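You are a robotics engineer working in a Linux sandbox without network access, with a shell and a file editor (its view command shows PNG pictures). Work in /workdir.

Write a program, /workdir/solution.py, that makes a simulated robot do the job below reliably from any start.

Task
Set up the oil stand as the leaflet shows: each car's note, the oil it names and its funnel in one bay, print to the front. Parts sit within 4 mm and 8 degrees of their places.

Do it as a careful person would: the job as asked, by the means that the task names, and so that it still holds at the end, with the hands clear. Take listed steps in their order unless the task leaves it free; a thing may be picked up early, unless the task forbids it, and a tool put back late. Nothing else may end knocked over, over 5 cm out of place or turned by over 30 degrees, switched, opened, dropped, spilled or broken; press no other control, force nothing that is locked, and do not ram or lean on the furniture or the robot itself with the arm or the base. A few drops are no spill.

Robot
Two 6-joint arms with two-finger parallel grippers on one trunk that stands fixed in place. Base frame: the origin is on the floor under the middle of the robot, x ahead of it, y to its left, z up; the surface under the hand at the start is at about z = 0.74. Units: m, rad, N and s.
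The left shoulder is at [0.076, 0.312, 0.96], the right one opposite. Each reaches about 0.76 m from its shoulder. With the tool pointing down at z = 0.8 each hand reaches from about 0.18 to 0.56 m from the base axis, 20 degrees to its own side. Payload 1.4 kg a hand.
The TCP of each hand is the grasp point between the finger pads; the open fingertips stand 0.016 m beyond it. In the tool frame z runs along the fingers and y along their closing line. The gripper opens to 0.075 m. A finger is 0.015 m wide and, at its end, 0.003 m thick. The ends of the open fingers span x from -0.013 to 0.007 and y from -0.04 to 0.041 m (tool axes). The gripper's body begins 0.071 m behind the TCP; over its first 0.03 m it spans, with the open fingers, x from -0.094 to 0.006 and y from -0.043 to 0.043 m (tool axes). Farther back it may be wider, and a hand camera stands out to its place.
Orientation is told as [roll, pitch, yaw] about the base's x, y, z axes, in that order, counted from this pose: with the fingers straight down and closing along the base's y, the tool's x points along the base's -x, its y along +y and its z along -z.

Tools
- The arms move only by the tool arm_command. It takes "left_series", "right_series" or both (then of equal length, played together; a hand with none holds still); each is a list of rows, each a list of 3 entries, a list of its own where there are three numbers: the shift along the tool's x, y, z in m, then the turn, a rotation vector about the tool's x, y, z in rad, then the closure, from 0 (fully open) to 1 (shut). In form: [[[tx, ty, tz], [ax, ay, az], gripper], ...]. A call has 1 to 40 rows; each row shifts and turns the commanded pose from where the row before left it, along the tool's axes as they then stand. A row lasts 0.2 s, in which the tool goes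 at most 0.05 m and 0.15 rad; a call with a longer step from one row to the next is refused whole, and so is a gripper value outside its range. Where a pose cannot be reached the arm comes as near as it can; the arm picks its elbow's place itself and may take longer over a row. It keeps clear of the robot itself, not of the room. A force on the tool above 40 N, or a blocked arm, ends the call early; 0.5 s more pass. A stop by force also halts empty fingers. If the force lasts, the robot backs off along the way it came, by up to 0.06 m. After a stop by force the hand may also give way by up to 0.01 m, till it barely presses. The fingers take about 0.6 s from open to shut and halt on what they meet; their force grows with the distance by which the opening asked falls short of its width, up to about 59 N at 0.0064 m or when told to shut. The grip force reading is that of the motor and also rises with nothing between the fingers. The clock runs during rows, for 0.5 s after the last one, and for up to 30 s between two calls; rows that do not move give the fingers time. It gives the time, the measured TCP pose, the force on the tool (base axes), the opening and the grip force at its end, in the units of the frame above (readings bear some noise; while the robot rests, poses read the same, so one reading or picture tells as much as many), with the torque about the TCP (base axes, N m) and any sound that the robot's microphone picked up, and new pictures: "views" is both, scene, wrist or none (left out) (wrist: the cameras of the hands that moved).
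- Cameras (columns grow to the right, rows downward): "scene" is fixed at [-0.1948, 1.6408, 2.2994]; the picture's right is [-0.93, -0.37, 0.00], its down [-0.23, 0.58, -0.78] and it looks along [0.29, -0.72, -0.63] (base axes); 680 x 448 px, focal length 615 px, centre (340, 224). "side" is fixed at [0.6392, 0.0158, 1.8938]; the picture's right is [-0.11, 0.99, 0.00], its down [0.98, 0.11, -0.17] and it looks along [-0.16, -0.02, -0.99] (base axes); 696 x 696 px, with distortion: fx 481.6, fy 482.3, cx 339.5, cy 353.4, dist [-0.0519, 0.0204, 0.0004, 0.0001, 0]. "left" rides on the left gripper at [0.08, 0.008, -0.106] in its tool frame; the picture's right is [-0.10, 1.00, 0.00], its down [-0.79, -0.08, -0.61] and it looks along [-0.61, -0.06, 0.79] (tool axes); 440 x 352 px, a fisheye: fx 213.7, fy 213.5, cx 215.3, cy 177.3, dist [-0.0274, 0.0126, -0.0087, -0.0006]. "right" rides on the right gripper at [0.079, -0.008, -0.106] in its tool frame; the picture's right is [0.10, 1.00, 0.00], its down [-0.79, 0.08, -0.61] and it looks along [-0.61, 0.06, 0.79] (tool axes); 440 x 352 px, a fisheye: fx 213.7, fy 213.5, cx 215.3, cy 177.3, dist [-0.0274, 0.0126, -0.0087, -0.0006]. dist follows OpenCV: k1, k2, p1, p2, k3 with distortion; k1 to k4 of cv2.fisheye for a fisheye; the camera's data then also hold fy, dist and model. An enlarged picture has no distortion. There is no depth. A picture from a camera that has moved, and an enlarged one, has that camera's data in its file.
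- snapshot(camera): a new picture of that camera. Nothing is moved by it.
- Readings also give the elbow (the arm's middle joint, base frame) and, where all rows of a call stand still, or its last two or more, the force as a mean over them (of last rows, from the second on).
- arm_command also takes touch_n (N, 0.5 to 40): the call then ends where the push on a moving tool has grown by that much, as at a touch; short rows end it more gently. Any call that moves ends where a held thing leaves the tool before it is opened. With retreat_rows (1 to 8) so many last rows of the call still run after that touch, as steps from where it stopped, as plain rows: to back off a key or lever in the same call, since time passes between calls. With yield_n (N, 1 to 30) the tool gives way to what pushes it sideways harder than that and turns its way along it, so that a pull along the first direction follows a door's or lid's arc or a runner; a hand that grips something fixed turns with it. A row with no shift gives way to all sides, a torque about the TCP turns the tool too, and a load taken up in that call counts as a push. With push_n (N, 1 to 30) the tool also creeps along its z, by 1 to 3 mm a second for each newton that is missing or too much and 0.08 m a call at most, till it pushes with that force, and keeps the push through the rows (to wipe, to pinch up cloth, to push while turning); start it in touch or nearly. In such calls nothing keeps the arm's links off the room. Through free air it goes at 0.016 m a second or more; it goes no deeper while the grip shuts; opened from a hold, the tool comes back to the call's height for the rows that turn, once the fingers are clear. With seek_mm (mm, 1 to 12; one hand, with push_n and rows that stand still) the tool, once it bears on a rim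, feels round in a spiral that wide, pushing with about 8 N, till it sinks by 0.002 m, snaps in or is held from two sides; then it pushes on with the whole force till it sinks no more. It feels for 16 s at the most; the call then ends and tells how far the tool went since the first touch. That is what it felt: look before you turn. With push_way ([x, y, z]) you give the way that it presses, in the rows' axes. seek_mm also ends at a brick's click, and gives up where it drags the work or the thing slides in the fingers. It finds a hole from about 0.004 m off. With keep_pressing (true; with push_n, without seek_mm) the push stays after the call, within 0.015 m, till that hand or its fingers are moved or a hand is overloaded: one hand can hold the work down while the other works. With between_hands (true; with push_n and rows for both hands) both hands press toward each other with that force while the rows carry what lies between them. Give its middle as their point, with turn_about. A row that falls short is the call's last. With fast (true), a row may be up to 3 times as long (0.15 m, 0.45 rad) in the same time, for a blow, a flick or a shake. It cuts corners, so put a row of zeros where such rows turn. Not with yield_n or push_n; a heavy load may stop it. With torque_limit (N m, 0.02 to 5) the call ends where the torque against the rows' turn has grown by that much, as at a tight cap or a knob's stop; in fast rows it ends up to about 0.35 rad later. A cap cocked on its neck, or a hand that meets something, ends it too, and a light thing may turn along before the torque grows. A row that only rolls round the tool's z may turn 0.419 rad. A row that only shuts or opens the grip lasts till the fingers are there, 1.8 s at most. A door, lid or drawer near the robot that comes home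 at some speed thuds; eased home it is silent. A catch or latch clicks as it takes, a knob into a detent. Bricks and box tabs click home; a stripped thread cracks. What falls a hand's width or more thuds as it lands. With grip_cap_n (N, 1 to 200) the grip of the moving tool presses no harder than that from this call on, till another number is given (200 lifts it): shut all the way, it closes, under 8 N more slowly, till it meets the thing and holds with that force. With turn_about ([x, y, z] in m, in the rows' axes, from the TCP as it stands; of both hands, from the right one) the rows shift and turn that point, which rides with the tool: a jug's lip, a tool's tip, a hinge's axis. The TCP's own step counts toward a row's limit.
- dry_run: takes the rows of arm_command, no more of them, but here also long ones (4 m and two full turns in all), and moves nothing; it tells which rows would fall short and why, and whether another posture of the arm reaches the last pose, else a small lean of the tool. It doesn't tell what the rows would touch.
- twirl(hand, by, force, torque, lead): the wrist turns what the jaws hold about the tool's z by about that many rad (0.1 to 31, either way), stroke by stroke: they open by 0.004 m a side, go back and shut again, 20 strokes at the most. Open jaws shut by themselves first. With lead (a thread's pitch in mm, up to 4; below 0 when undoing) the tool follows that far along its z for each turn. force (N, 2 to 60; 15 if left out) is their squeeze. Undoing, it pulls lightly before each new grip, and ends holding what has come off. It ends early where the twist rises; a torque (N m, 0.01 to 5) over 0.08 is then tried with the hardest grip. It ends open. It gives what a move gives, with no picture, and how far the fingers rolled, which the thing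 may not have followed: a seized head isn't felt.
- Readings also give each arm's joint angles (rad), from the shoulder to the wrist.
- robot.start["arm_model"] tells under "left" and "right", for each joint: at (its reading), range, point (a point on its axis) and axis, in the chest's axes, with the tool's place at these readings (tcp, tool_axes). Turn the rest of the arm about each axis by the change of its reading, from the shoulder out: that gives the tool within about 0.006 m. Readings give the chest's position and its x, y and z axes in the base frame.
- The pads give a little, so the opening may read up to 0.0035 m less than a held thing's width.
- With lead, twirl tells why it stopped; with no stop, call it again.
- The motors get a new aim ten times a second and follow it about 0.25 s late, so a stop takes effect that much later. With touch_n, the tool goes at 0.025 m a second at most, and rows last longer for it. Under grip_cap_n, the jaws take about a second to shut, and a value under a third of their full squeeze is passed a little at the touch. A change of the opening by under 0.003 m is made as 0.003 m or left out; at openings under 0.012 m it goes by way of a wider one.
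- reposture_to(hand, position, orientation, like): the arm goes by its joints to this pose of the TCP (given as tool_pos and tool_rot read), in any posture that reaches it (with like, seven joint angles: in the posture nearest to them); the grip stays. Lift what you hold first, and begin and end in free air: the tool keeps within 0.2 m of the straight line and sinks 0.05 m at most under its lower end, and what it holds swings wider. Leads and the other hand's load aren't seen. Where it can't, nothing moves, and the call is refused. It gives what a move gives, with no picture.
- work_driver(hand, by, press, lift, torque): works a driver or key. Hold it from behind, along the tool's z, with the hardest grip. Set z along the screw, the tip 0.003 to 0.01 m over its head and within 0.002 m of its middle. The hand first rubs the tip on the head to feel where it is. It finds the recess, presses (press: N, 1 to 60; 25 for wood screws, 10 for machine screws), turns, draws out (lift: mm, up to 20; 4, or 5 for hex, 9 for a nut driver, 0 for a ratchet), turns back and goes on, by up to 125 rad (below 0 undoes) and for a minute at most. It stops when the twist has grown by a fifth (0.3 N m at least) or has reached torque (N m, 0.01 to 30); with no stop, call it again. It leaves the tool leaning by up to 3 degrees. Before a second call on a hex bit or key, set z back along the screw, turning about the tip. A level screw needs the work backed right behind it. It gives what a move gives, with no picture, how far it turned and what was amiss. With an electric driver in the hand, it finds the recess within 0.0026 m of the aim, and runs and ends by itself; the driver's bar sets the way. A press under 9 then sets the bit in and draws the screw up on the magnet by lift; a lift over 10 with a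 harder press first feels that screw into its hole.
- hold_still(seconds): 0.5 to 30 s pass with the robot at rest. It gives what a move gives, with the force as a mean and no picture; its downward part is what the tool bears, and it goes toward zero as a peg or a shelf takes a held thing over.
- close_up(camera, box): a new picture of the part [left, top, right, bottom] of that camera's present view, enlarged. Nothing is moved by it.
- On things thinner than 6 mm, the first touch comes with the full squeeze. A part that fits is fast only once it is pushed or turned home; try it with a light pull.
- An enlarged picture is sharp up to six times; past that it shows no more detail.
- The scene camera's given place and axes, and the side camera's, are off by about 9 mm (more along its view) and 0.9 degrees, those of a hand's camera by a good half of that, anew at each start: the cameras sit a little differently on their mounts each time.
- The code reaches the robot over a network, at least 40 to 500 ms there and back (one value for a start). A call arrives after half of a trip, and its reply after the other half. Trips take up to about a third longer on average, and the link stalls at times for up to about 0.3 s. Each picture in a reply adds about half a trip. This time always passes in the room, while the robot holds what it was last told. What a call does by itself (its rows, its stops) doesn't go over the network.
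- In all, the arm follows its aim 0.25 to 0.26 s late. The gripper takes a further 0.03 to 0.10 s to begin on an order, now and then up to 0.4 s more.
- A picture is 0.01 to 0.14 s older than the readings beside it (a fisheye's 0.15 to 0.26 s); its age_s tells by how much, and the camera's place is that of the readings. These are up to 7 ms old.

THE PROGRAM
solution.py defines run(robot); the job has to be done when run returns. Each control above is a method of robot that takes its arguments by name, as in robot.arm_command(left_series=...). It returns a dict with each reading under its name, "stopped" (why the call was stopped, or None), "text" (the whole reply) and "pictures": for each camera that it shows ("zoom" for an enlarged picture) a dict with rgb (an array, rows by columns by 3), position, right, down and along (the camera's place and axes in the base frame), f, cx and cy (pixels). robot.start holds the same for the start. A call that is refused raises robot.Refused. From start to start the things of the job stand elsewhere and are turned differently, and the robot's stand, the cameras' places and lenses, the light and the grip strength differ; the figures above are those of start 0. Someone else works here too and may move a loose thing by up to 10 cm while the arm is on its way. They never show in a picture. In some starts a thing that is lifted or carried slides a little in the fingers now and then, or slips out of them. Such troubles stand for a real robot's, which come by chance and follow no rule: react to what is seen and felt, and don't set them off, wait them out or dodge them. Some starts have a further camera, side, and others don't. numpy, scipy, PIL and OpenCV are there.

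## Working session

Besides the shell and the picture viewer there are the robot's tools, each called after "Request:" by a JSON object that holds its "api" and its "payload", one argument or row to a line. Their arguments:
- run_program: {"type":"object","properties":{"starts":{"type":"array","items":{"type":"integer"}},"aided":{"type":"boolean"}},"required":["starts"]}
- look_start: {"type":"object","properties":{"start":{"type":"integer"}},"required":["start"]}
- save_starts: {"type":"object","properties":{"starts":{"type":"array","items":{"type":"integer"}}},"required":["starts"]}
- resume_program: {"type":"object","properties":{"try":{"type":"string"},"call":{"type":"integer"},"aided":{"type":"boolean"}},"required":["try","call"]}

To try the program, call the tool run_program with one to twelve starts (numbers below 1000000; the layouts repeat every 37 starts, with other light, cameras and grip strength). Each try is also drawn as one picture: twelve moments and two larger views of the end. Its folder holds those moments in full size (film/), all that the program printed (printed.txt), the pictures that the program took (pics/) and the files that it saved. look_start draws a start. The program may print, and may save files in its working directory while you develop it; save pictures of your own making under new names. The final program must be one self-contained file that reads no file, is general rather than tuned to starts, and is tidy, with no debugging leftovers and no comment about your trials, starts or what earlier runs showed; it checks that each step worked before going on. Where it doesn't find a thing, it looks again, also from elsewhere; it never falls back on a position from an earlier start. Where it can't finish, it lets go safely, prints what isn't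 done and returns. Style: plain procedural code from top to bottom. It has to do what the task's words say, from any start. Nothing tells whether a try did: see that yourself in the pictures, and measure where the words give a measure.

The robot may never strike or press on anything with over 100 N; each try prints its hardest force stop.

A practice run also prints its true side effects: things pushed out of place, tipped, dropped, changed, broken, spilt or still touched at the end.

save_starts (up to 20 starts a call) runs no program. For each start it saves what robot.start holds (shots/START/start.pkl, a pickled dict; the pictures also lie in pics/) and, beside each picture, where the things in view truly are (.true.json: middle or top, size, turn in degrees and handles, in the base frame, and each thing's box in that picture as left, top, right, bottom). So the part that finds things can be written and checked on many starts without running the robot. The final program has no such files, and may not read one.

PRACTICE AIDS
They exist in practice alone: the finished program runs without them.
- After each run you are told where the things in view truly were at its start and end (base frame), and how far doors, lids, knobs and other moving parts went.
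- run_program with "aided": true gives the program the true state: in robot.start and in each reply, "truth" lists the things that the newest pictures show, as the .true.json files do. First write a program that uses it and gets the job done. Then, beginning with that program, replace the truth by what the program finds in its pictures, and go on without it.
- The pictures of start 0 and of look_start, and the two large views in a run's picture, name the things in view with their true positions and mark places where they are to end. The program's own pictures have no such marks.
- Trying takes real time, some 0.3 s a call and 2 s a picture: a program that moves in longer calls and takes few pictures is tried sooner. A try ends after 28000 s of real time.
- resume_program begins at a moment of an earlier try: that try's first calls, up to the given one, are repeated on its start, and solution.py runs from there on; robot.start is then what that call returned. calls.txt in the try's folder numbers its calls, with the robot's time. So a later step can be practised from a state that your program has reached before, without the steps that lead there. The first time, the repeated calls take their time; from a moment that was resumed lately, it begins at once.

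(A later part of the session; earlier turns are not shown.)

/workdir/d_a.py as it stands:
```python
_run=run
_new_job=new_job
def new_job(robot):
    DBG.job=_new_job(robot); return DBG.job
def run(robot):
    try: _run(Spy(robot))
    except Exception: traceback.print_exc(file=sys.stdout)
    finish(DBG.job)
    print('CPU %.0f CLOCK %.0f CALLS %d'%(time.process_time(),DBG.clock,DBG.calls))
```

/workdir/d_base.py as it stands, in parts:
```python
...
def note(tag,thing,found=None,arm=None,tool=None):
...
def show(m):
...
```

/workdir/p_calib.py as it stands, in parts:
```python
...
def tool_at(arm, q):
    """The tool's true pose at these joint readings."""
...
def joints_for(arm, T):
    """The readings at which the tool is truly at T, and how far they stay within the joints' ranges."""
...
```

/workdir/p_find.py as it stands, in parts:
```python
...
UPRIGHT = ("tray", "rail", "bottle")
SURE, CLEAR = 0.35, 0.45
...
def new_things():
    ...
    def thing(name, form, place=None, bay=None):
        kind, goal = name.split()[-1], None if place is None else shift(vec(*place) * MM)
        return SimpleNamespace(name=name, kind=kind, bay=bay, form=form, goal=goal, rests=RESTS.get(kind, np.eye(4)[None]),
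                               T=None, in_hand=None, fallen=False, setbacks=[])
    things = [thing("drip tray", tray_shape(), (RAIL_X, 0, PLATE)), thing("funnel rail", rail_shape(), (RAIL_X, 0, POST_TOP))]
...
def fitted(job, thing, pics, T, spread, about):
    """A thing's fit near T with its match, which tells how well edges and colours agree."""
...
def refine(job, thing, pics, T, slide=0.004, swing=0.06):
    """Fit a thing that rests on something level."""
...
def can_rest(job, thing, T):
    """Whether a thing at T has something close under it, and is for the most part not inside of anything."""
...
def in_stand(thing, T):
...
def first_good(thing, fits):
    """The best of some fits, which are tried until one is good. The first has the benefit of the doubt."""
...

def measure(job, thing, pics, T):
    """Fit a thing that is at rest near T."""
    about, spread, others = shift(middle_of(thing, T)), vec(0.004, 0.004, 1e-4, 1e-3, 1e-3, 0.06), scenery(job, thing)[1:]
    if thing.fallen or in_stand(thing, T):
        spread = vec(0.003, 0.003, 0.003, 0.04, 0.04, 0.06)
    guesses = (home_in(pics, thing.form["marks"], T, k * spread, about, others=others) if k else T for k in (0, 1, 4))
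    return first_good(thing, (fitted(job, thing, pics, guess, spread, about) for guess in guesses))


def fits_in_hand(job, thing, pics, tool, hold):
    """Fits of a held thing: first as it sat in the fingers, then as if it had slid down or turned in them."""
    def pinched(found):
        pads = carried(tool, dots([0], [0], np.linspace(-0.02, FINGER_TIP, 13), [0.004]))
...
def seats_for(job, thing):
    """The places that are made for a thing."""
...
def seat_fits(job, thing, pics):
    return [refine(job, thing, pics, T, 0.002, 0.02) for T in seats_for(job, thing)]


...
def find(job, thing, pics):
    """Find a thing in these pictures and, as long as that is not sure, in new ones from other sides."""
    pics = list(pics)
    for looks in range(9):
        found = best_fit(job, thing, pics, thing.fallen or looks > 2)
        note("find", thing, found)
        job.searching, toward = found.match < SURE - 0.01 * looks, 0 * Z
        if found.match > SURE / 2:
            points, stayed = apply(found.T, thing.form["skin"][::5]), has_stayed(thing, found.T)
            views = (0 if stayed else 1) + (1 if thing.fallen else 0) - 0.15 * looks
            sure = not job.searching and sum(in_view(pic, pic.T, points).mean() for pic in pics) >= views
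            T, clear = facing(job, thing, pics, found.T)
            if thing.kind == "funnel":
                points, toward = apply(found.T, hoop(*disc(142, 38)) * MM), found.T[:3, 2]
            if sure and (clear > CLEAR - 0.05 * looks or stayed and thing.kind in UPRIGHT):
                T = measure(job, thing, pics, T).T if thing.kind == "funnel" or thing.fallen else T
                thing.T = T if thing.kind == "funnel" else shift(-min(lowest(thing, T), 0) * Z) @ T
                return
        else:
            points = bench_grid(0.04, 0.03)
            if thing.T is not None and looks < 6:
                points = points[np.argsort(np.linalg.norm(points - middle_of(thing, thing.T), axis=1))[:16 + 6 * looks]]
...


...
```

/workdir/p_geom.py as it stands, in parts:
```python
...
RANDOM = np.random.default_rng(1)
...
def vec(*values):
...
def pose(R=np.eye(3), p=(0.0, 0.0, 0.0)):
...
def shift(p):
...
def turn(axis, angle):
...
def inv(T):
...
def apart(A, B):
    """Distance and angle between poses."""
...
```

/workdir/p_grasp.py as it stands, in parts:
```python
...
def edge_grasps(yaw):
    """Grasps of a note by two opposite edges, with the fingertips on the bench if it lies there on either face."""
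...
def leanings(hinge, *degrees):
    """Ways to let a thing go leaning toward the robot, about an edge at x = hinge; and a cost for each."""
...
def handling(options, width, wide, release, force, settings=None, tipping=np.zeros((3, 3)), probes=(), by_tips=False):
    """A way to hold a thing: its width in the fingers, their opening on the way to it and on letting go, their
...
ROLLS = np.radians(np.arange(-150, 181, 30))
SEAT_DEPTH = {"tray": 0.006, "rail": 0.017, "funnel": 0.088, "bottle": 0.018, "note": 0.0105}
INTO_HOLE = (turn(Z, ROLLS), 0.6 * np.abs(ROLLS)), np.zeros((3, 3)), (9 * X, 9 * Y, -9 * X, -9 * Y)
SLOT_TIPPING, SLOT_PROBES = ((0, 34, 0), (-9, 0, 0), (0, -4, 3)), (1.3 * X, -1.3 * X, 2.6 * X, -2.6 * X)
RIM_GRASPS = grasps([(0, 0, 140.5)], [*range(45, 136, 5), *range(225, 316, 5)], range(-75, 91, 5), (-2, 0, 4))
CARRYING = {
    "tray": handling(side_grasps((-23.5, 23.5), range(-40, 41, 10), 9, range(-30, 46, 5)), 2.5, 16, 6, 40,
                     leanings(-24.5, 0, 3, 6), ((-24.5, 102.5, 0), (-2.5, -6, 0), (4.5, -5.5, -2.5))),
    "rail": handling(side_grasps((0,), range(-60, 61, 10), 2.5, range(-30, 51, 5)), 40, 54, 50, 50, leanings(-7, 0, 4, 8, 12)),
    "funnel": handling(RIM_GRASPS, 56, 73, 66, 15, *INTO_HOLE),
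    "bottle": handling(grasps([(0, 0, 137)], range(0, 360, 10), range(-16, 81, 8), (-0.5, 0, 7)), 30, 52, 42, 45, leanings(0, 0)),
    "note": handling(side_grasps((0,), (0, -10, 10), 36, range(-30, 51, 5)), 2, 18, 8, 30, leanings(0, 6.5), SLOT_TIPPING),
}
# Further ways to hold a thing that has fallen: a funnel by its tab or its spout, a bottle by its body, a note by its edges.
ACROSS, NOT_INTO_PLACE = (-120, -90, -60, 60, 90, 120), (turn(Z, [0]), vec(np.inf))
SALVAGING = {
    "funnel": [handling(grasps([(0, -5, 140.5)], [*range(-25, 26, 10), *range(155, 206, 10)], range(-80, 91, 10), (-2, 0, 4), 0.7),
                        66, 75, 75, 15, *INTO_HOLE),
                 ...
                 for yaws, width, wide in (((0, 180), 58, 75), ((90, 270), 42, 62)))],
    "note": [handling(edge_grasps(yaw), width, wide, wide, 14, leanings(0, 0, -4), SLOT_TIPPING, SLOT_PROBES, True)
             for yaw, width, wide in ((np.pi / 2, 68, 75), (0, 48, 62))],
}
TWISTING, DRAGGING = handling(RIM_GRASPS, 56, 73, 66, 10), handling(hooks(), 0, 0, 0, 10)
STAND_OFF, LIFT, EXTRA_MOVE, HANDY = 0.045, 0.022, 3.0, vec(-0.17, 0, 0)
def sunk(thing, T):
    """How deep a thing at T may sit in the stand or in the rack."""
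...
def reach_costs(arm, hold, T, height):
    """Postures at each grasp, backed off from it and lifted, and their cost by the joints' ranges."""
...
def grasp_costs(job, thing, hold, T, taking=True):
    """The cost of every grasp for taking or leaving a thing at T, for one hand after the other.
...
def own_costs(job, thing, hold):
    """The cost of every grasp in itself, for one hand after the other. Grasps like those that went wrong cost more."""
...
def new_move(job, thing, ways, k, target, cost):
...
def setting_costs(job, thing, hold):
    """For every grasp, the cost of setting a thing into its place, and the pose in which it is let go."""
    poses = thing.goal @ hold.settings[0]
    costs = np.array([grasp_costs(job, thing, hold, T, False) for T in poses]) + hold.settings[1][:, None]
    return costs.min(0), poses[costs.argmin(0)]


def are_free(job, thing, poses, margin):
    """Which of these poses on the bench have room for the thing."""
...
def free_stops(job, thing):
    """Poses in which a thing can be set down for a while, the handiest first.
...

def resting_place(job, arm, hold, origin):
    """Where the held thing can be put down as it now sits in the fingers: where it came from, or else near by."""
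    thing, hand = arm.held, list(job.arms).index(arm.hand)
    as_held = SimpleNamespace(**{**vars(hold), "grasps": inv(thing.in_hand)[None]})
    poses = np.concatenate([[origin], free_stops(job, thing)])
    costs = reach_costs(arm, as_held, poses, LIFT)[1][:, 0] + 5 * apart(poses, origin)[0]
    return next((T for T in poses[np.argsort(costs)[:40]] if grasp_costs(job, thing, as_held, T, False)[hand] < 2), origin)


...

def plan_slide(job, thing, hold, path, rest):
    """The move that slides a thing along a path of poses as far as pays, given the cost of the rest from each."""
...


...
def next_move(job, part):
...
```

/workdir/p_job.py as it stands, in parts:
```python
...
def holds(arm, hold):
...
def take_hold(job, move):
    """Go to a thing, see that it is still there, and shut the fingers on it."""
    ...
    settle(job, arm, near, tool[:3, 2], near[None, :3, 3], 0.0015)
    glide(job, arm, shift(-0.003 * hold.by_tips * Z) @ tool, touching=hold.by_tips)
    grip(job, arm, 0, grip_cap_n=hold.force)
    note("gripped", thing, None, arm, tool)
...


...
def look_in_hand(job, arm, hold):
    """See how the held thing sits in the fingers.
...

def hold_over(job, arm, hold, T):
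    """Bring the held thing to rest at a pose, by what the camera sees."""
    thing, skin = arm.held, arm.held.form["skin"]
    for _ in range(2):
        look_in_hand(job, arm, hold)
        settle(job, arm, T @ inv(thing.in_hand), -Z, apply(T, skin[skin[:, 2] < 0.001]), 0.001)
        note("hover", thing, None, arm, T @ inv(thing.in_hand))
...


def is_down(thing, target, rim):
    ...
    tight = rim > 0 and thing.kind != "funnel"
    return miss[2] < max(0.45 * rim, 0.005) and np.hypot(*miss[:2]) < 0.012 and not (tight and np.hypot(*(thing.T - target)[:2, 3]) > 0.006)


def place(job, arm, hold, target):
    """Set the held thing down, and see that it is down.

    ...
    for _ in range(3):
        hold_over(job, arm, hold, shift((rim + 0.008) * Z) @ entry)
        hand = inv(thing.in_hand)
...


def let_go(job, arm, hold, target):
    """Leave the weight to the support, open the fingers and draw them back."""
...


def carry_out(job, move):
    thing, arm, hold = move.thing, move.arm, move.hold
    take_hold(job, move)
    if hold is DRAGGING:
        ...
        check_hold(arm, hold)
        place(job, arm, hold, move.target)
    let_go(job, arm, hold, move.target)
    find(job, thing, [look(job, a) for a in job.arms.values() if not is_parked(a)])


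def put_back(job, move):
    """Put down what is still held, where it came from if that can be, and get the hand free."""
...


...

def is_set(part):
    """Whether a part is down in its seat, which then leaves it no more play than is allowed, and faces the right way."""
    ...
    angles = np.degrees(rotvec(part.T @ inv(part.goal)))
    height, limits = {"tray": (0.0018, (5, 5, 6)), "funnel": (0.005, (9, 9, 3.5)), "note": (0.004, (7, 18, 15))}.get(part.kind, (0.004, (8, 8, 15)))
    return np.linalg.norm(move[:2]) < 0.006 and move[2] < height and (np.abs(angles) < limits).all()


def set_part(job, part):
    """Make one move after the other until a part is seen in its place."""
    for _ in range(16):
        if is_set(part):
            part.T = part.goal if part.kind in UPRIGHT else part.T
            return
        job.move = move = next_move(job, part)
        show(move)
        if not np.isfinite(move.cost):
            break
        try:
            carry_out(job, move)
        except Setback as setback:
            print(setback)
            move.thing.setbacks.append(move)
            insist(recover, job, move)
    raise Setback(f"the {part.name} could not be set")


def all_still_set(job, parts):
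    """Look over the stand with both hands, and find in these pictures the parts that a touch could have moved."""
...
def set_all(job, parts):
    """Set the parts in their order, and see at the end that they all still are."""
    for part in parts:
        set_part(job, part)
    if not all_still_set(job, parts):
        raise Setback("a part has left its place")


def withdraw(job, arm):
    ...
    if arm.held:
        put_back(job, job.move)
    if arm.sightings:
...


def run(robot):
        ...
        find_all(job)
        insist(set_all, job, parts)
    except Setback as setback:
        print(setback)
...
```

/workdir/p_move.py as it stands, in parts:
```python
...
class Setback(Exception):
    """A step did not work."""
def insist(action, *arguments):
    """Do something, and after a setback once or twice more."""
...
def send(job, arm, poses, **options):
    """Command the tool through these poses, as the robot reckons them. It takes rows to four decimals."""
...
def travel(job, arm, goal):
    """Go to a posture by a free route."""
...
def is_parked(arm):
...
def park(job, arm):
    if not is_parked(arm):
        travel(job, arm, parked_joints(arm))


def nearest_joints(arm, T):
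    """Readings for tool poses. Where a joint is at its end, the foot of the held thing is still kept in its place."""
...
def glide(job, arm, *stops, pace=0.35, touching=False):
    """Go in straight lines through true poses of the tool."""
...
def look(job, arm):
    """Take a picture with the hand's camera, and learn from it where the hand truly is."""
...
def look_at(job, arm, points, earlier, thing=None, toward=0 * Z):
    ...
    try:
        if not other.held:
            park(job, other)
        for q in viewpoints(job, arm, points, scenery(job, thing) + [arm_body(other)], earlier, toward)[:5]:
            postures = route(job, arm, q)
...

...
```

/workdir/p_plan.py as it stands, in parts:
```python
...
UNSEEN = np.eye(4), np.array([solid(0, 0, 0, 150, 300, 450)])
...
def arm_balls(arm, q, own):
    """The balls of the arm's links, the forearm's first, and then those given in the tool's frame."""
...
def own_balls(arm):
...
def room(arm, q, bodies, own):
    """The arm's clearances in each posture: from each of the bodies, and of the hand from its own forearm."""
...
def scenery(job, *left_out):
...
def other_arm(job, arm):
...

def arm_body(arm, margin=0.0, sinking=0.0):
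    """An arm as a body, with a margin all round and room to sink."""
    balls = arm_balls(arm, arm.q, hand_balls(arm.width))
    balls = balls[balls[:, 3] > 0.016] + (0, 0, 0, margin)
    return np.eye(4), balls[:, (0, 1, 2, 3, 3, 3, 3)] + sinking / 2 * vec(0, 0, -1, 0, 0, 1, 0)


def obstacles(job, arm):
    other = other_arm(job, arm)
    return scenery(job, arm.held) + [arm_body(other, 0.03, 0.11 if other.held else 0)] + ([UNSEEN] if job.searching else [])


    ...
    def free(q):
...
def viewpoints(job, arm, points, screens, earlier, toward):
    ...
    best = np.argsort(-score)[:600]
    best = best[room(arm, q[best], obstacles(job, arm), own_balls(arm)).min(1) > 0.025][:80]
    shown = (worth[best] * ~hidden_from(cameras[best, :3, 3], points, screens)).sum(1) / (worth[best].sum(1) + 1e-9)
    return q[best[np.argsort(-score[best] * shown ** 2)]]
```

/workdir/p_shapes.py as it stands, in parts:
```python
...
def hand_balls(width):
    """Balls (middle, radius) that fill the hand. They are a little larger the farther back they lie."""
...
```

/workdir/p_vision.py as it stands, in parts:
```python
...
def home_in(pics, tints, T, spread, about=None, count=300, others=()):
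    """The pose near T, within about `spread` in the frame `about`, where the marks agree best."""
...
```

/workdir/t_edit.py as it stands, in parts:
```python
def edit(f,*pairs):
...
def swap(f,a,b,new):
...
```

```bash
cd /workdir && cp p_*.py bak/ && cat > t4e.py <<'E'
from t_edit import *
# --- find
edit('p_find.py',
('''    guesses = (home_in(pics, thing.form["marks"], T, k * spread, about, others=others) if k else T for k in (0, 1, 4))
    return first_good(thing, (fitted(job, thing, pics, guess, spread, about) for guess in guesses))
''','''    guesses = (home_in(pics, thing.form["marks"], T, k * spread, about, others=others) if k else T for k in (0, 1, 4))
    found = first_good(thing, (fitted(job, thing, pics, guess, spread, about) for guess in guesses))
    if thing.kind == "note" and in_stand(thing, found.T):
        seated = slot_fit(job, thing, pics)
        return seated if seated.met > 0.8 * found.met and seated.match > 0.7 * found.match else found
    return found
'''),
('''def measure(job, thing, pics, T):
''','''def slot_fit(job, note, pics):
    """The fit of a note that stands in its own slot, where it leans one way or the other."""
    spread = vec(0.0008, 0.001, 0.0008, 0.008, 0.015, 0.008)
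    return max((fitted(job, note, pics, note.goal @ turn(Y, lean), spread, note.goal) for lean in (-0.1, 0.1)),
               key=lambda found: found.match * found.met)


def measure(job, thing, pics, T):
'''),
('''    return [refine(job, thing, pics, T, 0.002, 0.02) for T in seats_for(job, thing)]
''','''    fits = [refine(job, thing, pics, T, 0.002, 0.02) for T in seats_for(job, thing)]
    return fits + [slot_fit(job, thing, pics)] if thing.kind == "note" else fits
'''),
('''            if sure and (clear > CLEAR - 0.05 * looks or stayed and thing.kind in UPRIGHT):
''','''            if sure and (clear > CLEAR - 0.05 * looks or stayed and thing.kind != "funnel" and not thing.fallen):
'''),
('T=None, in_hand=None, fallen=False, setbacks=[])','T=None, in_hand=None, fallen=False, done=False, setbacks=[])'))
# --- plan
edit('p_plan.py',
('''def arm_body(arm, margin=0.0, sinking=0.0):
    """An arm as a body, with a margin all round and room to sink."""
    balls = arm_balls(arm, arm.q, hand_balls(arm.width))
    balls = balls[balls[:, 3] > 0.016] + (0, 0, 0, margin)
    return np.eye(4), balls[:, (0, 1, 2, 3, 3, 3, 3)] + sinking / 2 * vec(0, 0, -1, 0, 0, 1, 0)


def obstacles(job, arm):
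    other = other_arm(job, arm)
    return scenery(job, arm.held) + [arm_body(other, 0.03, 0.11 if other.held else 0)] + ([UNSEEN] if job.searching else [])
''','''def as_solids(balls):
    return balls[:, (0, 1, 2, 3, 3, 3, 3)]


def arm_body(arm, margin=0.0, sinking=0.0):
    """An arm as a body, with a margin all round and room to sink."""
    balls = arm_balls(arm, arm.q, hand_balls(arm.width))
    return np.eye(4), as_solids(balls[balls[:, 3] > 0.011] + (0, 0, 0, margin)) + sinking / 2 * vec(0, 0, -1, 0, 0, 1, 0)


def obstacles(job, arm, sinking=0.0):
    return scenery(job, arm.held) + [arm_body(other_arm(job, arm), 0.03, sinking)] + ([UNSEEN] if job.searching else [])
'''),
('''    best = best[room(arm, q[best], obstacles(job, arm), own_balls(arm)).min(1) > 0.025][:80]
''','''    bodies = obstacles(job, arm, 0.11 if other_arm(job, arm).held else 0)
    best = best[room(arm, q[best], bodies, own_balls(arm)).min(1) > 0.025][:80]
'''))
edit('p_move.py',
('''    if not is_parked(arm):
        travel''','''    if not is_parked(arm) and not arm.held:
        travel'''),
('''        if not other.held:
            park(job, other)
''','''        park(job, other)
'''))
# --- grasp
edit('p_grasp.py',
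('''SEAT_DEPTH = {"tray": 0.006, "rail": 0.017, "funnel": 0.088, "bottle": 0.018, "note": 0.0105}
''','''SEAT_DEPTH = {"tray": 0.006, "rail": 0.017, "funnel": 0.088, "bottle": 0.018, "note": 0.0105}
SAFE_FALL = {"tray": 0.005, "rail": 0.0125, "funnel": 0.04, "bottle": 0.008, "note": 0.005}
'''),
('''SLOT_TIPPING, SLOT_PROBES = ((0, 34, 0), (-9, 0, 0), (0, -4, 3)), (1.3 * X, -1.3 * X, 2.6 * X, -2.6 * X)
''',''),
('''2, 18, 8, 30, leanings(0, 6.5), SLOT_TIPPING),
''','''2, 18, 8, 30,
                     leanings(0, 6.5), ((0, 34, 0), (-9, 0, 0), (0, -4, 3))),
'''),
('''ACROSS, NOT_INTO_PLACE = (-120, -90, -60, 60, 90, 120), (turn(Z, [0]), vec(np.inf))
''','''ACROSS, NOT_INTO_PLACE = (-120, -90, -60, 60, 90, 120), (turn(Z, [0]), vec(np.inf))
PINCHING = handling(edge_grasps(np.pi / 2), 68, 75, 75, 14, NOT_INTO_PLACE, by_tips=True)
'''),
('''    "note": [handling(edge_grasps(yaw), width, wide, wide, 14, leanings(0, 0, -4), SLOT_TIPPING, SLOT_PROBES, True)
             for yaw, width, wide in ((np.pi / 2, 68, 75), (0, 48, 62))],
''','''    "note": [PINCHING, handling(edge_grasps(0), 48, 62, 62, 14, NOT_INTO_PLACE, by_tips=True)],
'''),
('TWISTING, DRAGGING = handling(RIM_GRASPS, 56, 73, 66, 10)','TWISTING, DRAGGING = handling(RIM_GRASPS, 56, 66, 64, 10)'),
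('''    """For every grasp, the cost of setting a thing into its place, and the pose in which it is let go."""
    poses = thing.goal @ hold.settings[0]
''','''    """For every grasp, the cost of setting a thing into its place, and the pose in which it is let go.

    A note that is held by its side edges gets there by way of the other hand."""
    poses = thing.goal @ hold.settings[0]
    if hold is PINCHING:
        return np.full(2 * len(hold.grasps), EXTRA_MOVE), poses.repeat(2 * len(hold.grasps), 0)
'''),
('''def plan_slide(''','''def plan_passing(job, giver):
    """The move by which the other hand takes a held note by its faces. It starts from a pose in the air."""
    thing, taker, hold = giver.held, other_arm(job, giver), CARRYING["note"]
    onward, settings = setting_costs(job, thing, hold)
    onward = onward + own_costs(job, thing, hold) + np.repeat([np.inf if arm is giver else 0 for arm in job.arms.values()], len(hold.grasps))
    poses = shift(HANDY + (0, job.trunk[1, 3], 0.2) + RANDOM.normal(size=(4000, 3)) * 0.04) @ pose(Rotation.random(4000, RANDOM).as_matrix())
    q, slack = joints_for(giver, poses @ inv(thing.in_hand))
    poses, q = poses[slack > 0.25][:300], q[slack > 0.25][:300]
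    costs = (np.tile(reach_costs(taker, hold, poses, 0)[1], 2) + onward).min(1) + 0.1 * np.abs(q - giver.q).sum(1)
    costs[room(giver, q, scenery(job, thing), own_balls(giver)).min(1) < 0.025] = np.inf
    moves = []
    for i in np.argsort(costs)[:16]:
        giving = SimpleNamespace(name="arm", T=np.eye(4), form={"solids": as_solids(arm_balls(giver, q[i], hand_balls(giver.width)) + (0, 0, 0, 0.01))})
        total = costs[i] + onward + grasp_costs(SimpleNamespace(**{**vars(job), "things": {**job.things, "arm": giving}}), thing, hold, poses[i])
        moves.append(new_move(job, thing, [hold], total.argmin(), settings[total.argmin()], total.min()))
        moves[-1].origin = poses[i]
    return min(moves, key=lambda move: move.cost)


def plan_slide('''))
# --- job
edit('p_job.py',
('''    glide(job, arm, shift(-0.003 * hold.by_tips * Z) @ tool, touching=hold.by_tips)
''','''    deeper = 0.003 * hold.by_tips * np.sign(move.grasp[0, 2]) * thing.T[:3, 0]
    glide(job, arm, shift(deeper) @ tool, touching=hold.by_tips)
'''),
('''def hold_over(job, arm, hold, T):
    """Bring the held thing to rest at a pose, by what the camera sees."""
    thing, skin = arm.held, arm.held.form["skin"]
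    for _ in range(2):
        look_in_hand(job, arm, hold)
''','''def hold_over(job, arm, hold, T, target):
    """Bring the held thing to rest at a pose over its target, by what the camera sees."""
    thing, skin = arm.held, arm.held.form["skin"]
    for _ in range(2):
        look_in_hand(job, arm, hold)
        if room(arm, nearest_joints(arm, target @ inv(thing.in_hand)), scenery(job, thing), hand_balls(arm.width)).min() < -0.006:
            raise Setback(f"the {thing.name} sits so in the fingers that they have no room")
'''),
('''    return miss[2] < max(0.45 * rim, 0.005) and''','''    return miss[2] < (SAFE_FALL[thing.kind] if rim else 0.005) and'''),
('shift((rim + 0.008) * Z) @ entry)','shift((rim + 0.008) * Z) @ entry, target)'),
('''def carry_out(job, move):
    thing, arm, hold = move.thing, move.arm, move.hold
''','''def pass_over(job, giver, pinch):
    """Hold a note up for the other hand, which takes it by its faces. The job's move is then that hand's."""
    move = plan_passing(job, giver)
    show(move)
    if not np.isfinite(move.cost):
        raise Setback(f"the {move.thing.name} cannot be passed to the other hand")
    travel(job, giver, joints_for(giver, move.origin @ inv(move.thing.in_hand))[0])
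    look_in_hand(job, giver, pinch)
    try:
        take_hold(job, move)
    except Setback:
        if apart(tool_at(move.arm, move.arm.q), move.thing.T @ move.grasp)[0] < STAND_OFF:
            let_go(job, move.arm, move.hold)
        raise
    job.move, giver.held = move, None
    let_go(job, giver, pinch)


def carry_out(job):
    move = job.move
    thing, arm, hold = move.thing, move.arm, move.hold
'''),
('''        place(job, arm, hold, move.target)
    let_go(job, arm, hold, move.target)
''','''        if hold is PINCHING and sunk(thing, move.target):
            pass_over(job, arm, hold)
        place(job, job.move.arm, job.move.hold, job.move.target)
    let_go(job, job.move.arm, job.move.hold, job.move.target)
'''),
('def let_go(job, arm, hold, target):','def let_go(job, arm, hold, target=None):'),
)
swap('p_job.py','def put_back(','def is_set(','''def put_back(job):
    """Put down what is still held, where it came from if that can be, and get the hand free."""
    thing, arm, hold, target, tried = job.move.thing, job.move.arm, job.move.hold, job.move.origin, []
    send(job, arm, [arm.aim])
    while arm.held and holds(arm, hold) and hold.settings and len(tried) < 3:
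        try:
            tried.append(target := resting_place(job, arm, hold, job.move.origin, tried))
            glide(job, arm, shift(LIFT * Z) @ tool_at(arm, arm.q))
            place(job, arm, hold, target)
            break
        except Setback as setback:
            print(setback)
    if arm.held and not holds(arm, hold):
        arm.held, thing.fallen = None, True
    if arm.closure == 1:
        let_go(job, arm, hold, target)


def recover(job):
    put_back(job)
    find(job, job.move.thing, [look(job, job.move.arm)])


''')
edit('p_job.py',
('''    height, limits = {"tray": (0.0018, (5, 5, 6)), "funnel": (0.005, (9, 9, 3.5)), "note": (0.004, (7, 18, 15))}.get(part.kind, (0.004, (8, 8, 15)))
''','''    height, limits = {"tray": (0.0018, (5, 5, 6)), "rail": (0.004, (8, 8, 15)), "funnel": (0.005, (9, 9, 5.5 if part.done else 3.5)),
                      "bottle": (0.004, (8, 8, 15)), "note": (0.004, (7, 18, 15))}[part.kind]
'''),
('''        if is_set(part):
            part.T = part.goal if part.kind in UPRIGHT else part.T
            return
        job.move = move = next_move(job, part)
        show(move)
        if not np.isfinite(move.cost):
            break
        try:
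            carry_out(job, move)
        except Setback as setback:
            print(setback)
            move.thing.setbacks.append(move)
            insist(recover, job, move)
''','''        part.done = is_set(part)
        if part.done:
            part.T, part.fallen = part.goal if part.kind in UPRIGHT else part.T, False
            return
        job.move = next_move(job, part)
        show(job.move)
        if not np.isfinite(job.move.cost):
            break
        try:
            carry_out(job)
        except Setback as setback:
            print(setback)
            job.move.thing.setbacks.append(job.move)
            insist(recover, job)
'''),
('''    """Set the parts in their order, and see at the end that they all still are."""
    for part in parts:
        set_part(job, part)
    if not all_still_set(job, parts):
        raise Setback("a part has left its place")
''','''    """Set the parts in their order, and see at the end that they all still are."""
    for part in parts:
        set_part(job, part)
    if not all_still_set(job, parts):
        raise Setback("a part has left its place")
'''),
('put_back(job, job.move)','put_back(job)'),
('''        insist(set_all, job, parts)
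''','''        for last in ("green funnel", "green note"):
            insist(set_all, job, parts[:list(job.things).index(last) + 1])
'''))
edit('p_grasp.py',
('''def resting_place(job, arm, hold, origin):
    """Where the held thing can be put down as it now sits in the fingers: where it came from, or else near by."""
''','''def resting_place(job, arm, hold, origin, tried):
    """Where the held thing can be put down as it now sits in the fingers: where it came from, or else near by."""
'''),
('''    poses = np.concatenate([[origin], free_stops(job, thing)])
    costs = reach_costs(arm, as_held, poses, LIFT)[1][:, 0] + 5 * apart(poses, origin)[0]
    return next((T for T in poses[np.argsort(costs)[:40]] if grasp_costs(job, thing, as_held, T, False)[hand] < 2), origin)
''','''    poses = np.concatenate([[origin], free_stops(job, thing)])[int(not can_rest(job, thing, origin)):]
    costs = reach_costs(arm, as_held, poses, LIFT)[1][:, 0] + 5 * apart(poses, origin)[0] + sum(apart(poses, T)[0] < 0.05 for T in tried)
    return next((T for T in poses[np.argsort(costs)[:40]] if grasp_costs(job, thing, as_held, T, False)[hand] < 2), poses[costs.argmin()])
'''))
E
python t4e.py; sed -i 's/t.fallen=getattr(t,.fallen.,False)/t.fallen=getattr(t,"fallen",False); t.done=getattr(t,"done",False)/' d_base.py t_dev.py; cat t18.py; python - <<'E'
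import scipy,sys; print(scipy.__version__,sys.version)
E
```

```text
def desc(m):
    G=m.grasp; k='twist' if m.hold is TWISTING else ''
    return '%sw%.0f %s %.1f dir %s -> %s up %.1f'%(k,m.hold.width*1e3,m.arm.hand[0],m.cost,(m.origin@G)[:3,2].round(1),cen(m.thing,m.target).round(),m.target[2,2])
def trial(call,nm,T,tag):
    job=state('030_start41',call); job.searching=False; t=job.things[nm]; t.T=T; t.fallen=True; t0=time.time(); out=[]
    g=gaps(scenery(job,t)[1:],skin_balls(t,T)).min()
    if g<0: return
    for _ in range(7):
        m=next_move(job,t); out.append(desc(m))
        if not np.isfinite(m.cost): break
        m.thing.T=m.target
        if is_set(t): break
    print('OK ' if is_set(t) else 'BAD',nm,tag,cen(t,T).round(),'gap %.0f'%(g*1e3),'axis',T[:3,2].round(1),'%.0fs\n      '%(time.time()-t0),'\n       '.join(out),flush=True)
rng=np.random.default_rng(int(sys.argv[2]))
kind=sys.argv[1]
for n in range(int(sys.argv[3])):
    rests=RESTS[kind]; k=rng.integers(kind=='bottle',len(rests)); R=rests[k]
    nm='grey bottle' if kind=='bottle' else 'blue funnel'
    th=new_things()[nm]; R=shift(-middle_of(th,R)*(1,1,0))@R
    p=vec(rng.uniform(-.22,.1),rng.uniform(-.27,.2),0)
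    trial(235 if kind=='bottle' else 127,nm,shift(p)@turn(Z,rng.uniform(0,6.28))@R,'rest %d'%k)
1.16.1 3.13.15 (main, Aug  5 2026, 12:25:43) [GCC 15.3.0]
```

```bash
cd /workdir && ls && wc -l p_*.py && cat mk && ./mk sol d_base.py d_a.py && python -m py_compile solution.py && echo OK; python -m pyflakes solution.py 2>/dev/null | head
```

```text
__pycache__
bak
d_a.py
d_b.py
d_base.py
d_drop.py
d_e1.py
d_r.py
d_rr.py
d_survey.py
drop
ex1.py
ex2.py
ex3.py
ex4.py
ex5.py
ex_base.py
fitstand.py
handview.py
kin0.py
mk
mont.py
old_grasp.py
p_calib.py
p_find.py
p_geom.py
p_grasp.py
p_job.py
p_move.py
p_plan.py
p_shapes.py
p_vision.py
piclib.py
pics
pr
res
rng
runs
shots
solution.py
start0
t1.py
t10.py
t11.py
t12.py
t13.py
t14.py
t15.py
t16.py
t17.py
t18.py
t19.py
t2.py
t20.py
t3.py
t4.py
t4e.py
t5.py
t6.py
t7.py
t8.py
t9.py
t9b.py
t_dev.py
t_edit.py
t_run.py
t_run_8605.py
truthlib.py
v
   104 p_calib.py
   349 p_find.py
   131 p_geom.py
   321 p_grasp.py
   288 p_job.py
   187 p_move.py
   185 p_plan.py
   249 p_shapes.py
   176 p_vision.py
  1990 total
#!/bin/bash
cd /workdir
parts=$(ls -U p_geom.py p_shapes.py p_vision.py p_calib.py p_plan.py p_move.py p_find.py p_grasp.py p_job.py 2>/dev/null)
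if [ "$1" = sol ]; then shift; cat $parts "$@" > solution.py; python -m py_compile solution.py
else t=$1; shift; cat $parts t_dev.py $t > t_run_$$.py; OMP_NUM_THREADS=1 OPENBLAS_NUM_THREADS=1 python t_run_$$.py "$@"; rm t_run_$$.py; fi
OK
```

```bash
cd /workdir && cat p_job.py
```

```text
# ---------------------------------------------------------------- picking and placing


def grip(job, arm, width, **options):
    arm.closure = float(np.clip(1 - width / OPENING, 0, 1))
    send(job, arm, [arm.aim], **options)


def holds(arm, hold):
    return arm.closure == 1 and (hold.width == 0 or max(hold.width - 0.006, 0.0003) < arm.width < hold.width + 0.004)


def take_hold(job, move):
    """Go to a thing, see that it is still there, and shut the fingers on it."""
    thing, arm, hold = move.thing, move.arm, move.hold
    park(job, other_arm(job, arm))
    grip(job, arm, hold.wide)
    travel(job, arm, joints_for(arm, thing.T @ move.grasp @ shift(-STAND_OFF * Z))[0])
    pics = [look(job, arm)]
    found = measure(job, thing, pics, thing.T)
    T, clear = facing(job, thing, pics, found.T)
    if thing.kind not in ("tray", "rail") and clear > CLEAR and apart(T, found.T)[1] > 0.1:
        found = measure(job, thing, pics, T)
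    note("pre-grasp", thing, found)
    far, angle = apart(found.T @ move.grasp, thing.T @ move.grasp)
    found_again = any(last.unseen and has_stayed(thing, last.origin) for last in thing.setbacks[-1:])
    if found.match > SURE / 2 and far < 0.008 and angle < 0.2:
        thing.T = move.origin = found.T
    elif found.match > SURE or not found_again:
        move.unseen = True
        raise Setback(f"the {thing.name} is not where it was")
    tool = thing.T @ move.grasp
    near = tool @ shift(-0.02 * Z)
    settle(job, arm, near, tool[:3, 2], near[None, :3, 3], 0.0015)
    deeper = 0.003 * hold.by_tips * np.sign(move.grasp[0, 2]) * thing.T[:3, 0]
    glide(job, arm, shift(deeper) @ tool, touching=hold.by_tips)
    grip(job, arm, 0, grip_cap_n=hold.force)
    note("gripped", thing, None, arm, tool)
    if not holds(arm, hold):
        raise Setback(f"the fingers missed the {thing.name}")
    arm.held, thing.in_hand = thing, shift((inv(tool_at(arm, arm.q)) @ tool)[:3, 3] * (1, 0, 1)) @ inv(move.grasp)


def watch(job, arm):
    """A picture of the held thing from the other hand, in a list, if that can get a view of it."""
    thing, other = arm.held, other_arm(job, arm)
    points, toward = apply(thing.T, thing.form["skin"][::3]), -1.5 * X * (thing.kind == "note")
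    pics = look_at(job, other, points, [], thing, toward) if is_parked(other) else [look(job, other)]
    return [blot(pic, [apply(arm.pic.tool, hull) for hull in hand_hulls(arm.width)], 5) for pic in pics]


def check_hold(arm, hold):
    if not holds(arm, hold):
        raise Setback(f"the {arm.held.name} has slipped from the fingers")


def look_in_hand(job, arm, hold):
    """See how the held thing sits in the fingers.

    The other hand looks too where the thing has slid, and at an upright note, whose slant the holding hand cannot see."""
    thing, pics = arm.held, [look(job, arm)]
    check_hold(arm, hold)
    found = first_good(thing, fits_in_hand(job, thing, pics, arm.pic.tool, hold))
    note("in hand", thing, found, arm)
    slid = np.linalg.norm(apply(found.T - thing.T, thing.form["skin"]), axis=1).max() > 0.007
    if slid or found.match < SURE / 1.5 or thing.kind == "note" and thing.T[2, 2] > 0.7 or not is_parked(other_arm(job, arm)):
        pics += watch(job, arm)
        found = first_good(thing, fits_in_hand(job, thing, pics, arm.pic.tool, hold))
        note("watched", thing, found, arm)
    if found.match > SURE / 1.5 and (len(pics) == 2 or hold is not CARRYING["note"]):
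        thing.T, thing.in_hand = found.T, inv(arm.pic.tool) @ found.T


def lower(job, arm, hold, tool, rim):
    """Let the held thing down past a rim, which is so high over its goal, and tell whether it went.

    If it meets the rim, it is rubbed about there, or lifted and tried beside."""
    depth = min(0.3 * rim, 0.006)
    over, on, under = (shift((rim + k * depth) * Z) @ tool for k in (1, -1, -2.3))
    zigzag = vec((0.7, 0, 0), (-1, 0, 0), (1, 0.7, 0), (-1, 0.7, 0), (1, -0.7, 0), (-1, -0.7, 0), (0, 0, 0))
    probing = [(0.2, [over, *(shift(probe) @ [over, under])]) for probe in hold.probes]
    rubbing = [(0.15, [on, *(shift(k * depth * zigzag) @ on), under]) for k in (1.1, 1.6)]
    for pace, stops in [(0.2, [under]), *(probing or rubbing)]:
        glide(job, arm, *stops, pace=pace, touching=True)
        note("down %d" % len(stops), arm.held, None, arm, tool)
        if (tool_at(arm, arm.q) - tool)[2, 3] < rim - depth:
            return True
    return False


def hold_over(job, arm, hold, T, target):
    """Bring the held thing to rest at a pose over its target, by what the camera sees."""
    thing, skin = arm.held, arm.held.form["skin"]
    for _ in range(2):
        look_in_hand(job, arm, hold)
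        if room(arm, nearest_joints(arm, target @ inv(thing.in_hand)), scenery(job, thing), hand_balls(arm.width)).min() < -0.006:
            raise Setback(f"the {thing.name} sits so in the fingers that they have no room")
        settle(job, arm, T @ inv(thing.in_hand), -Z, apply(T, skin[skin[:, 2] < 0.001]), 0.001)
        note("hover", thing, None, arm, T @ inv(thing.in_hand))
    if apart(thing.T, T)[0] > 0.012:
        raise Setback(f"the {arm.hand} arm does not get the {thing.name} over its place")


def is_down(thing, target, rim):
    miss = middle_of(thing, thing.T) - middle_of(thing, target)
    tight = rim > 0 and thing.kind != "funnel"
    return miss[2] < (SAFE_FALL[thing.kind] if rim else 0.005) and np.hypot(*miss[:2]) < 0.012 and not (tight and np.hypot(*(thing.T - target)[:2, 3]) > 0.006)


def place(job, arm, hold, target):
    """Set the held thing down, and see that it is down.

    Into a tight place it goes with one corner first, which is then drawn to the walls."""
    thing, rim, side = arm.held, sunk(arm.held, target), SIDE[arm.hand] * np.sign(target[0, 0])
    corner, tilt, inward = hold.tipping * (rim > 0) * vec((1, side, 1), (side, 1, 1), (1, side, 1))
    tipped, inward = target @ shift(corner) @ spin(tilt) @ shift(-corner), target[:3, :3].round() @ inward
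    entry, pressed = shift(inward * (1, 1, 0)) @ tipped, shift(inward * (-1.2, -1.2, 1))
    way = [shift(inward) @ tipped, pressed @ tipped, pressed @ target] if inward.any() else []
    above = shift(clear_height(thing, hold, target) * Z) @ target
    park(job, other_arm(job, arm))
    travel(job, arm, nearest_joints(arm, above @ inv(thing.in_hand)))
    for _ in range(3):
        hold_over(job, arm, hold, shift((rim + 0.008) * Z) @ entry, target)
        hand = inv(thing.in_hand)
        if rim < 0.008 or lower(job, arm, hold, entry @ hand, rim):
            glide(job, arm, *([*way, shift(-0.002 * Z) @ target] @ hand), pace=0.22, touching=True)
            note("bottom", thing, None, arm, target @ hand)
            look_in_hand(job, arm, hold)
            if is_down(thing, target, rim):
                return
        glide(job, arm, shift(clear_height(thing, hold, target) * Z) @ tool_at(arm, arm.q))
    raise Setback(f"the {thing.name} does not go into its place")


def let_go(job, arm, hold, target=None):
    """Leave the weight to the support, open the fingers and draw them back."""
    tool = tool_at(arm, arm.q)
    if arm.held:
        arm.held.T, arm.held = tool @ arm.held.in_hand if in_stand(arm.held, target) else target, None
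    glide(job, arm, tool, touching=True)
    grip(job, arm, max(hold.release, arm.width + hold.release - hold.width) if arm.closure == 1 else arm.width)
    glide(job, arm, tool @ shift(-STAND_OFF * Z))


def pass_over(job, giver, pinch):
    """Hold a note up for the other hand, which takes it by its faces. The job's move is then that hand's."""
    move = plan_passing(job, giver)
    show(move)
    if not np.isfinite(move.cost):
        raise Setback(f"the {move.thing.name} cannot be passed to the other hand")
    travel(job, giver, joints_for(giver, move.origin @ inv(move.thing.in_hand))[0])
    look_in_hand(job, giver, pinch)
    try:
        take_hold(job, move)
    except Setback:
        if apart(tool_at(move.arm, move.arm.q), move.thing.T @ move.grasp)[0] < STAND_OFF:
            let_go(job, move.arm, move.hold)
        raise
    job.move, giver.held = move, None
    let_go(job, giver, pinch)


def carry_out(job):
    move = job.move
    thing, arm, hold = move.thing, move.arm, move.hold
    take_hold(job, move)
    if hold is DRAGGING:
        glide(job, arm, move.target @ move.grasp, touching=True)
    elif hold is TWISTING:
        glide(job, arm, shift(0.005 * Z) @ move.target @ inv(thing.in_hand))
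        look_in_hand(job, arm, hold)
        for height in (0.005, -0.002):
            glide(job, arm, shift(height * Z) @ move.target @ inv(thing.in_hand), touching=height < 0)
        note("bottom", thing, None, arm, move.target @ inv(thing.in_hand))
    else:
        glide(job, arm, shift(clear_height(thing, hold, thing.T) * Z) @ thing.T @ inv(thing.in_hand))
        check_hold(arm, hold)
        if hold is PINCHING and sunk(thing, move.target):
            pass_over(job, arm, hold)
        place(job, job.move.arm, job.move.hold, job.move.target)
    let_go(job, job.move.arm, job.move.hold, job.move.target)
    find(job, thing, [look(job, a) for a in job.arms.values() if not is_parked(a)])


def put_back(job):
    """Put down what is still held, where it came from if that can be, and get the hand free."""
    thing, arm, hold, target, tried = job.move.thing, job.move.arm, job.move.hold, job.move.origin, []
    send(job, arm, [arm.aim])
    while arm.held and holds(arm, hold) and hold.settings and len(tried) < 3:
        try:
            tried.append(target := resting_place(job, arm, hold, job.move.origin, tried))
            glide(job, arm, shift(LIFT * Z) @ tool_at(arm, arm.q))
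            place(job, arm, hold, target)
            break
        except Setback as setback:
            print(setback)
    if arm.held and not holds(arm, hold):
        arm.held, thing.fallen = None, True
    if arm.closure == 1:
        let_go(job, arm, hold, target)


def recover(job):
    put_back(job)
    find(job, job.move.thing, [look(job, job.move.arm)])


def is_set(part):
    """Whether a part is down in its seat, which then leaves it no more play than is allowed, and faces the right way."""
    if part.T is None:
        return False
    move = middle_of(part, part.T) - middle_of(part, part.goal)
    angles = np.degrees(rotvec(part.T @ inv(part.goal)))
    height, limits = {"tray": (0.0018, (5, 5, 6)), "rail": (0.004, (8, 8, 15)), "funnel": (0.005, (9, 9, 5.5 if part.done else 3.5)),
                      "bottle": (0.004, (8, 8, 15)), "note": (0.004, (7, 18, 15))}[part.kind]
    return np.linalg.norm(move[:2]) < 0.006 and move[2] < height and (np.abs(angles) < limits).all()


def set_part(job, part):
    """Make one move after the other until a part is seen in its place."""
    for _ in range(16):
        part.done = is_set(part)
        if part.done:
            part.T, part.fallen = part.goal if part.kind in UPRIGHT else part.T, False
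            return
        job.move = next_move(job, part)
        show(job.move)
        if not np.isfinite(job.move.cost):
            break
        try:
            carry_out(job)
        except Setback as setback:
            print(setback)
            job.move.thing.setbacks.append(job.move)
            insist(recover, job)
    raise Setback(f"the {part.name} could not be set")


def all_still_set(job, parts):
    """Look over the stand with both hands, and find in these pictures the parts that a touch could have moved."""
    loose = [part for part in parts if part.kind not in ("tray", "rail")]
    points, pics = np.vstack([apply(part.T, part.form["marks"][::6, :3]) for part in loose]), []
    for arm in job.arms.values():
        pics += look_at(job, arm, points, pics, toward=unit(2 * Z - X))
    for part in loose:
        find(job, part, pics)
    return all(is_set(part) for part in parts)


def new_job(robot):
    return SimpleNamespace(robot=robot, arms={hand: new_arm(robot.start, hand) for hand in SIDE}, things=new_things(),
                           searching=True, trunk=shift(-AHEAD), move=None)


def set_all(job, parts):
    """Set the parts in their order, and see at the end that they all still are."""
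    for part in parts:
        set_part(job, part)
    if not all_still_set(job, parts):
        raise Setback("a part has left its place")


def withdraw(job, arm):
    """Put down what the hand still holds, and take it clear of the bench."""
    if arm.held:
        put_back(job)
    if arm.sightings:
        park(job, arm)


def run(robot):
    job = new_job(robot)
    parts = [thing for thing in job.things.values() if thing.goal is not None]
    try:
        find_all(job)
        for last in ("green funnel", "green note"):
            insist(set_all, job, parts[:list(job.things).index(last) + 1])
    except Setback as setback:
        print(setback)
    for arm in job.arms.values():
        try:
            insist(withdraw, job, arm)
        except Setback as setback:
            print(f"Not done: the {arm.hand} hand is not clear: {setback}")
    missing = [part.name for part in parts if not is_set(part)]
    print("Not done: " + ", ".join(missing) if missing else "The oil stand is set up.")
```

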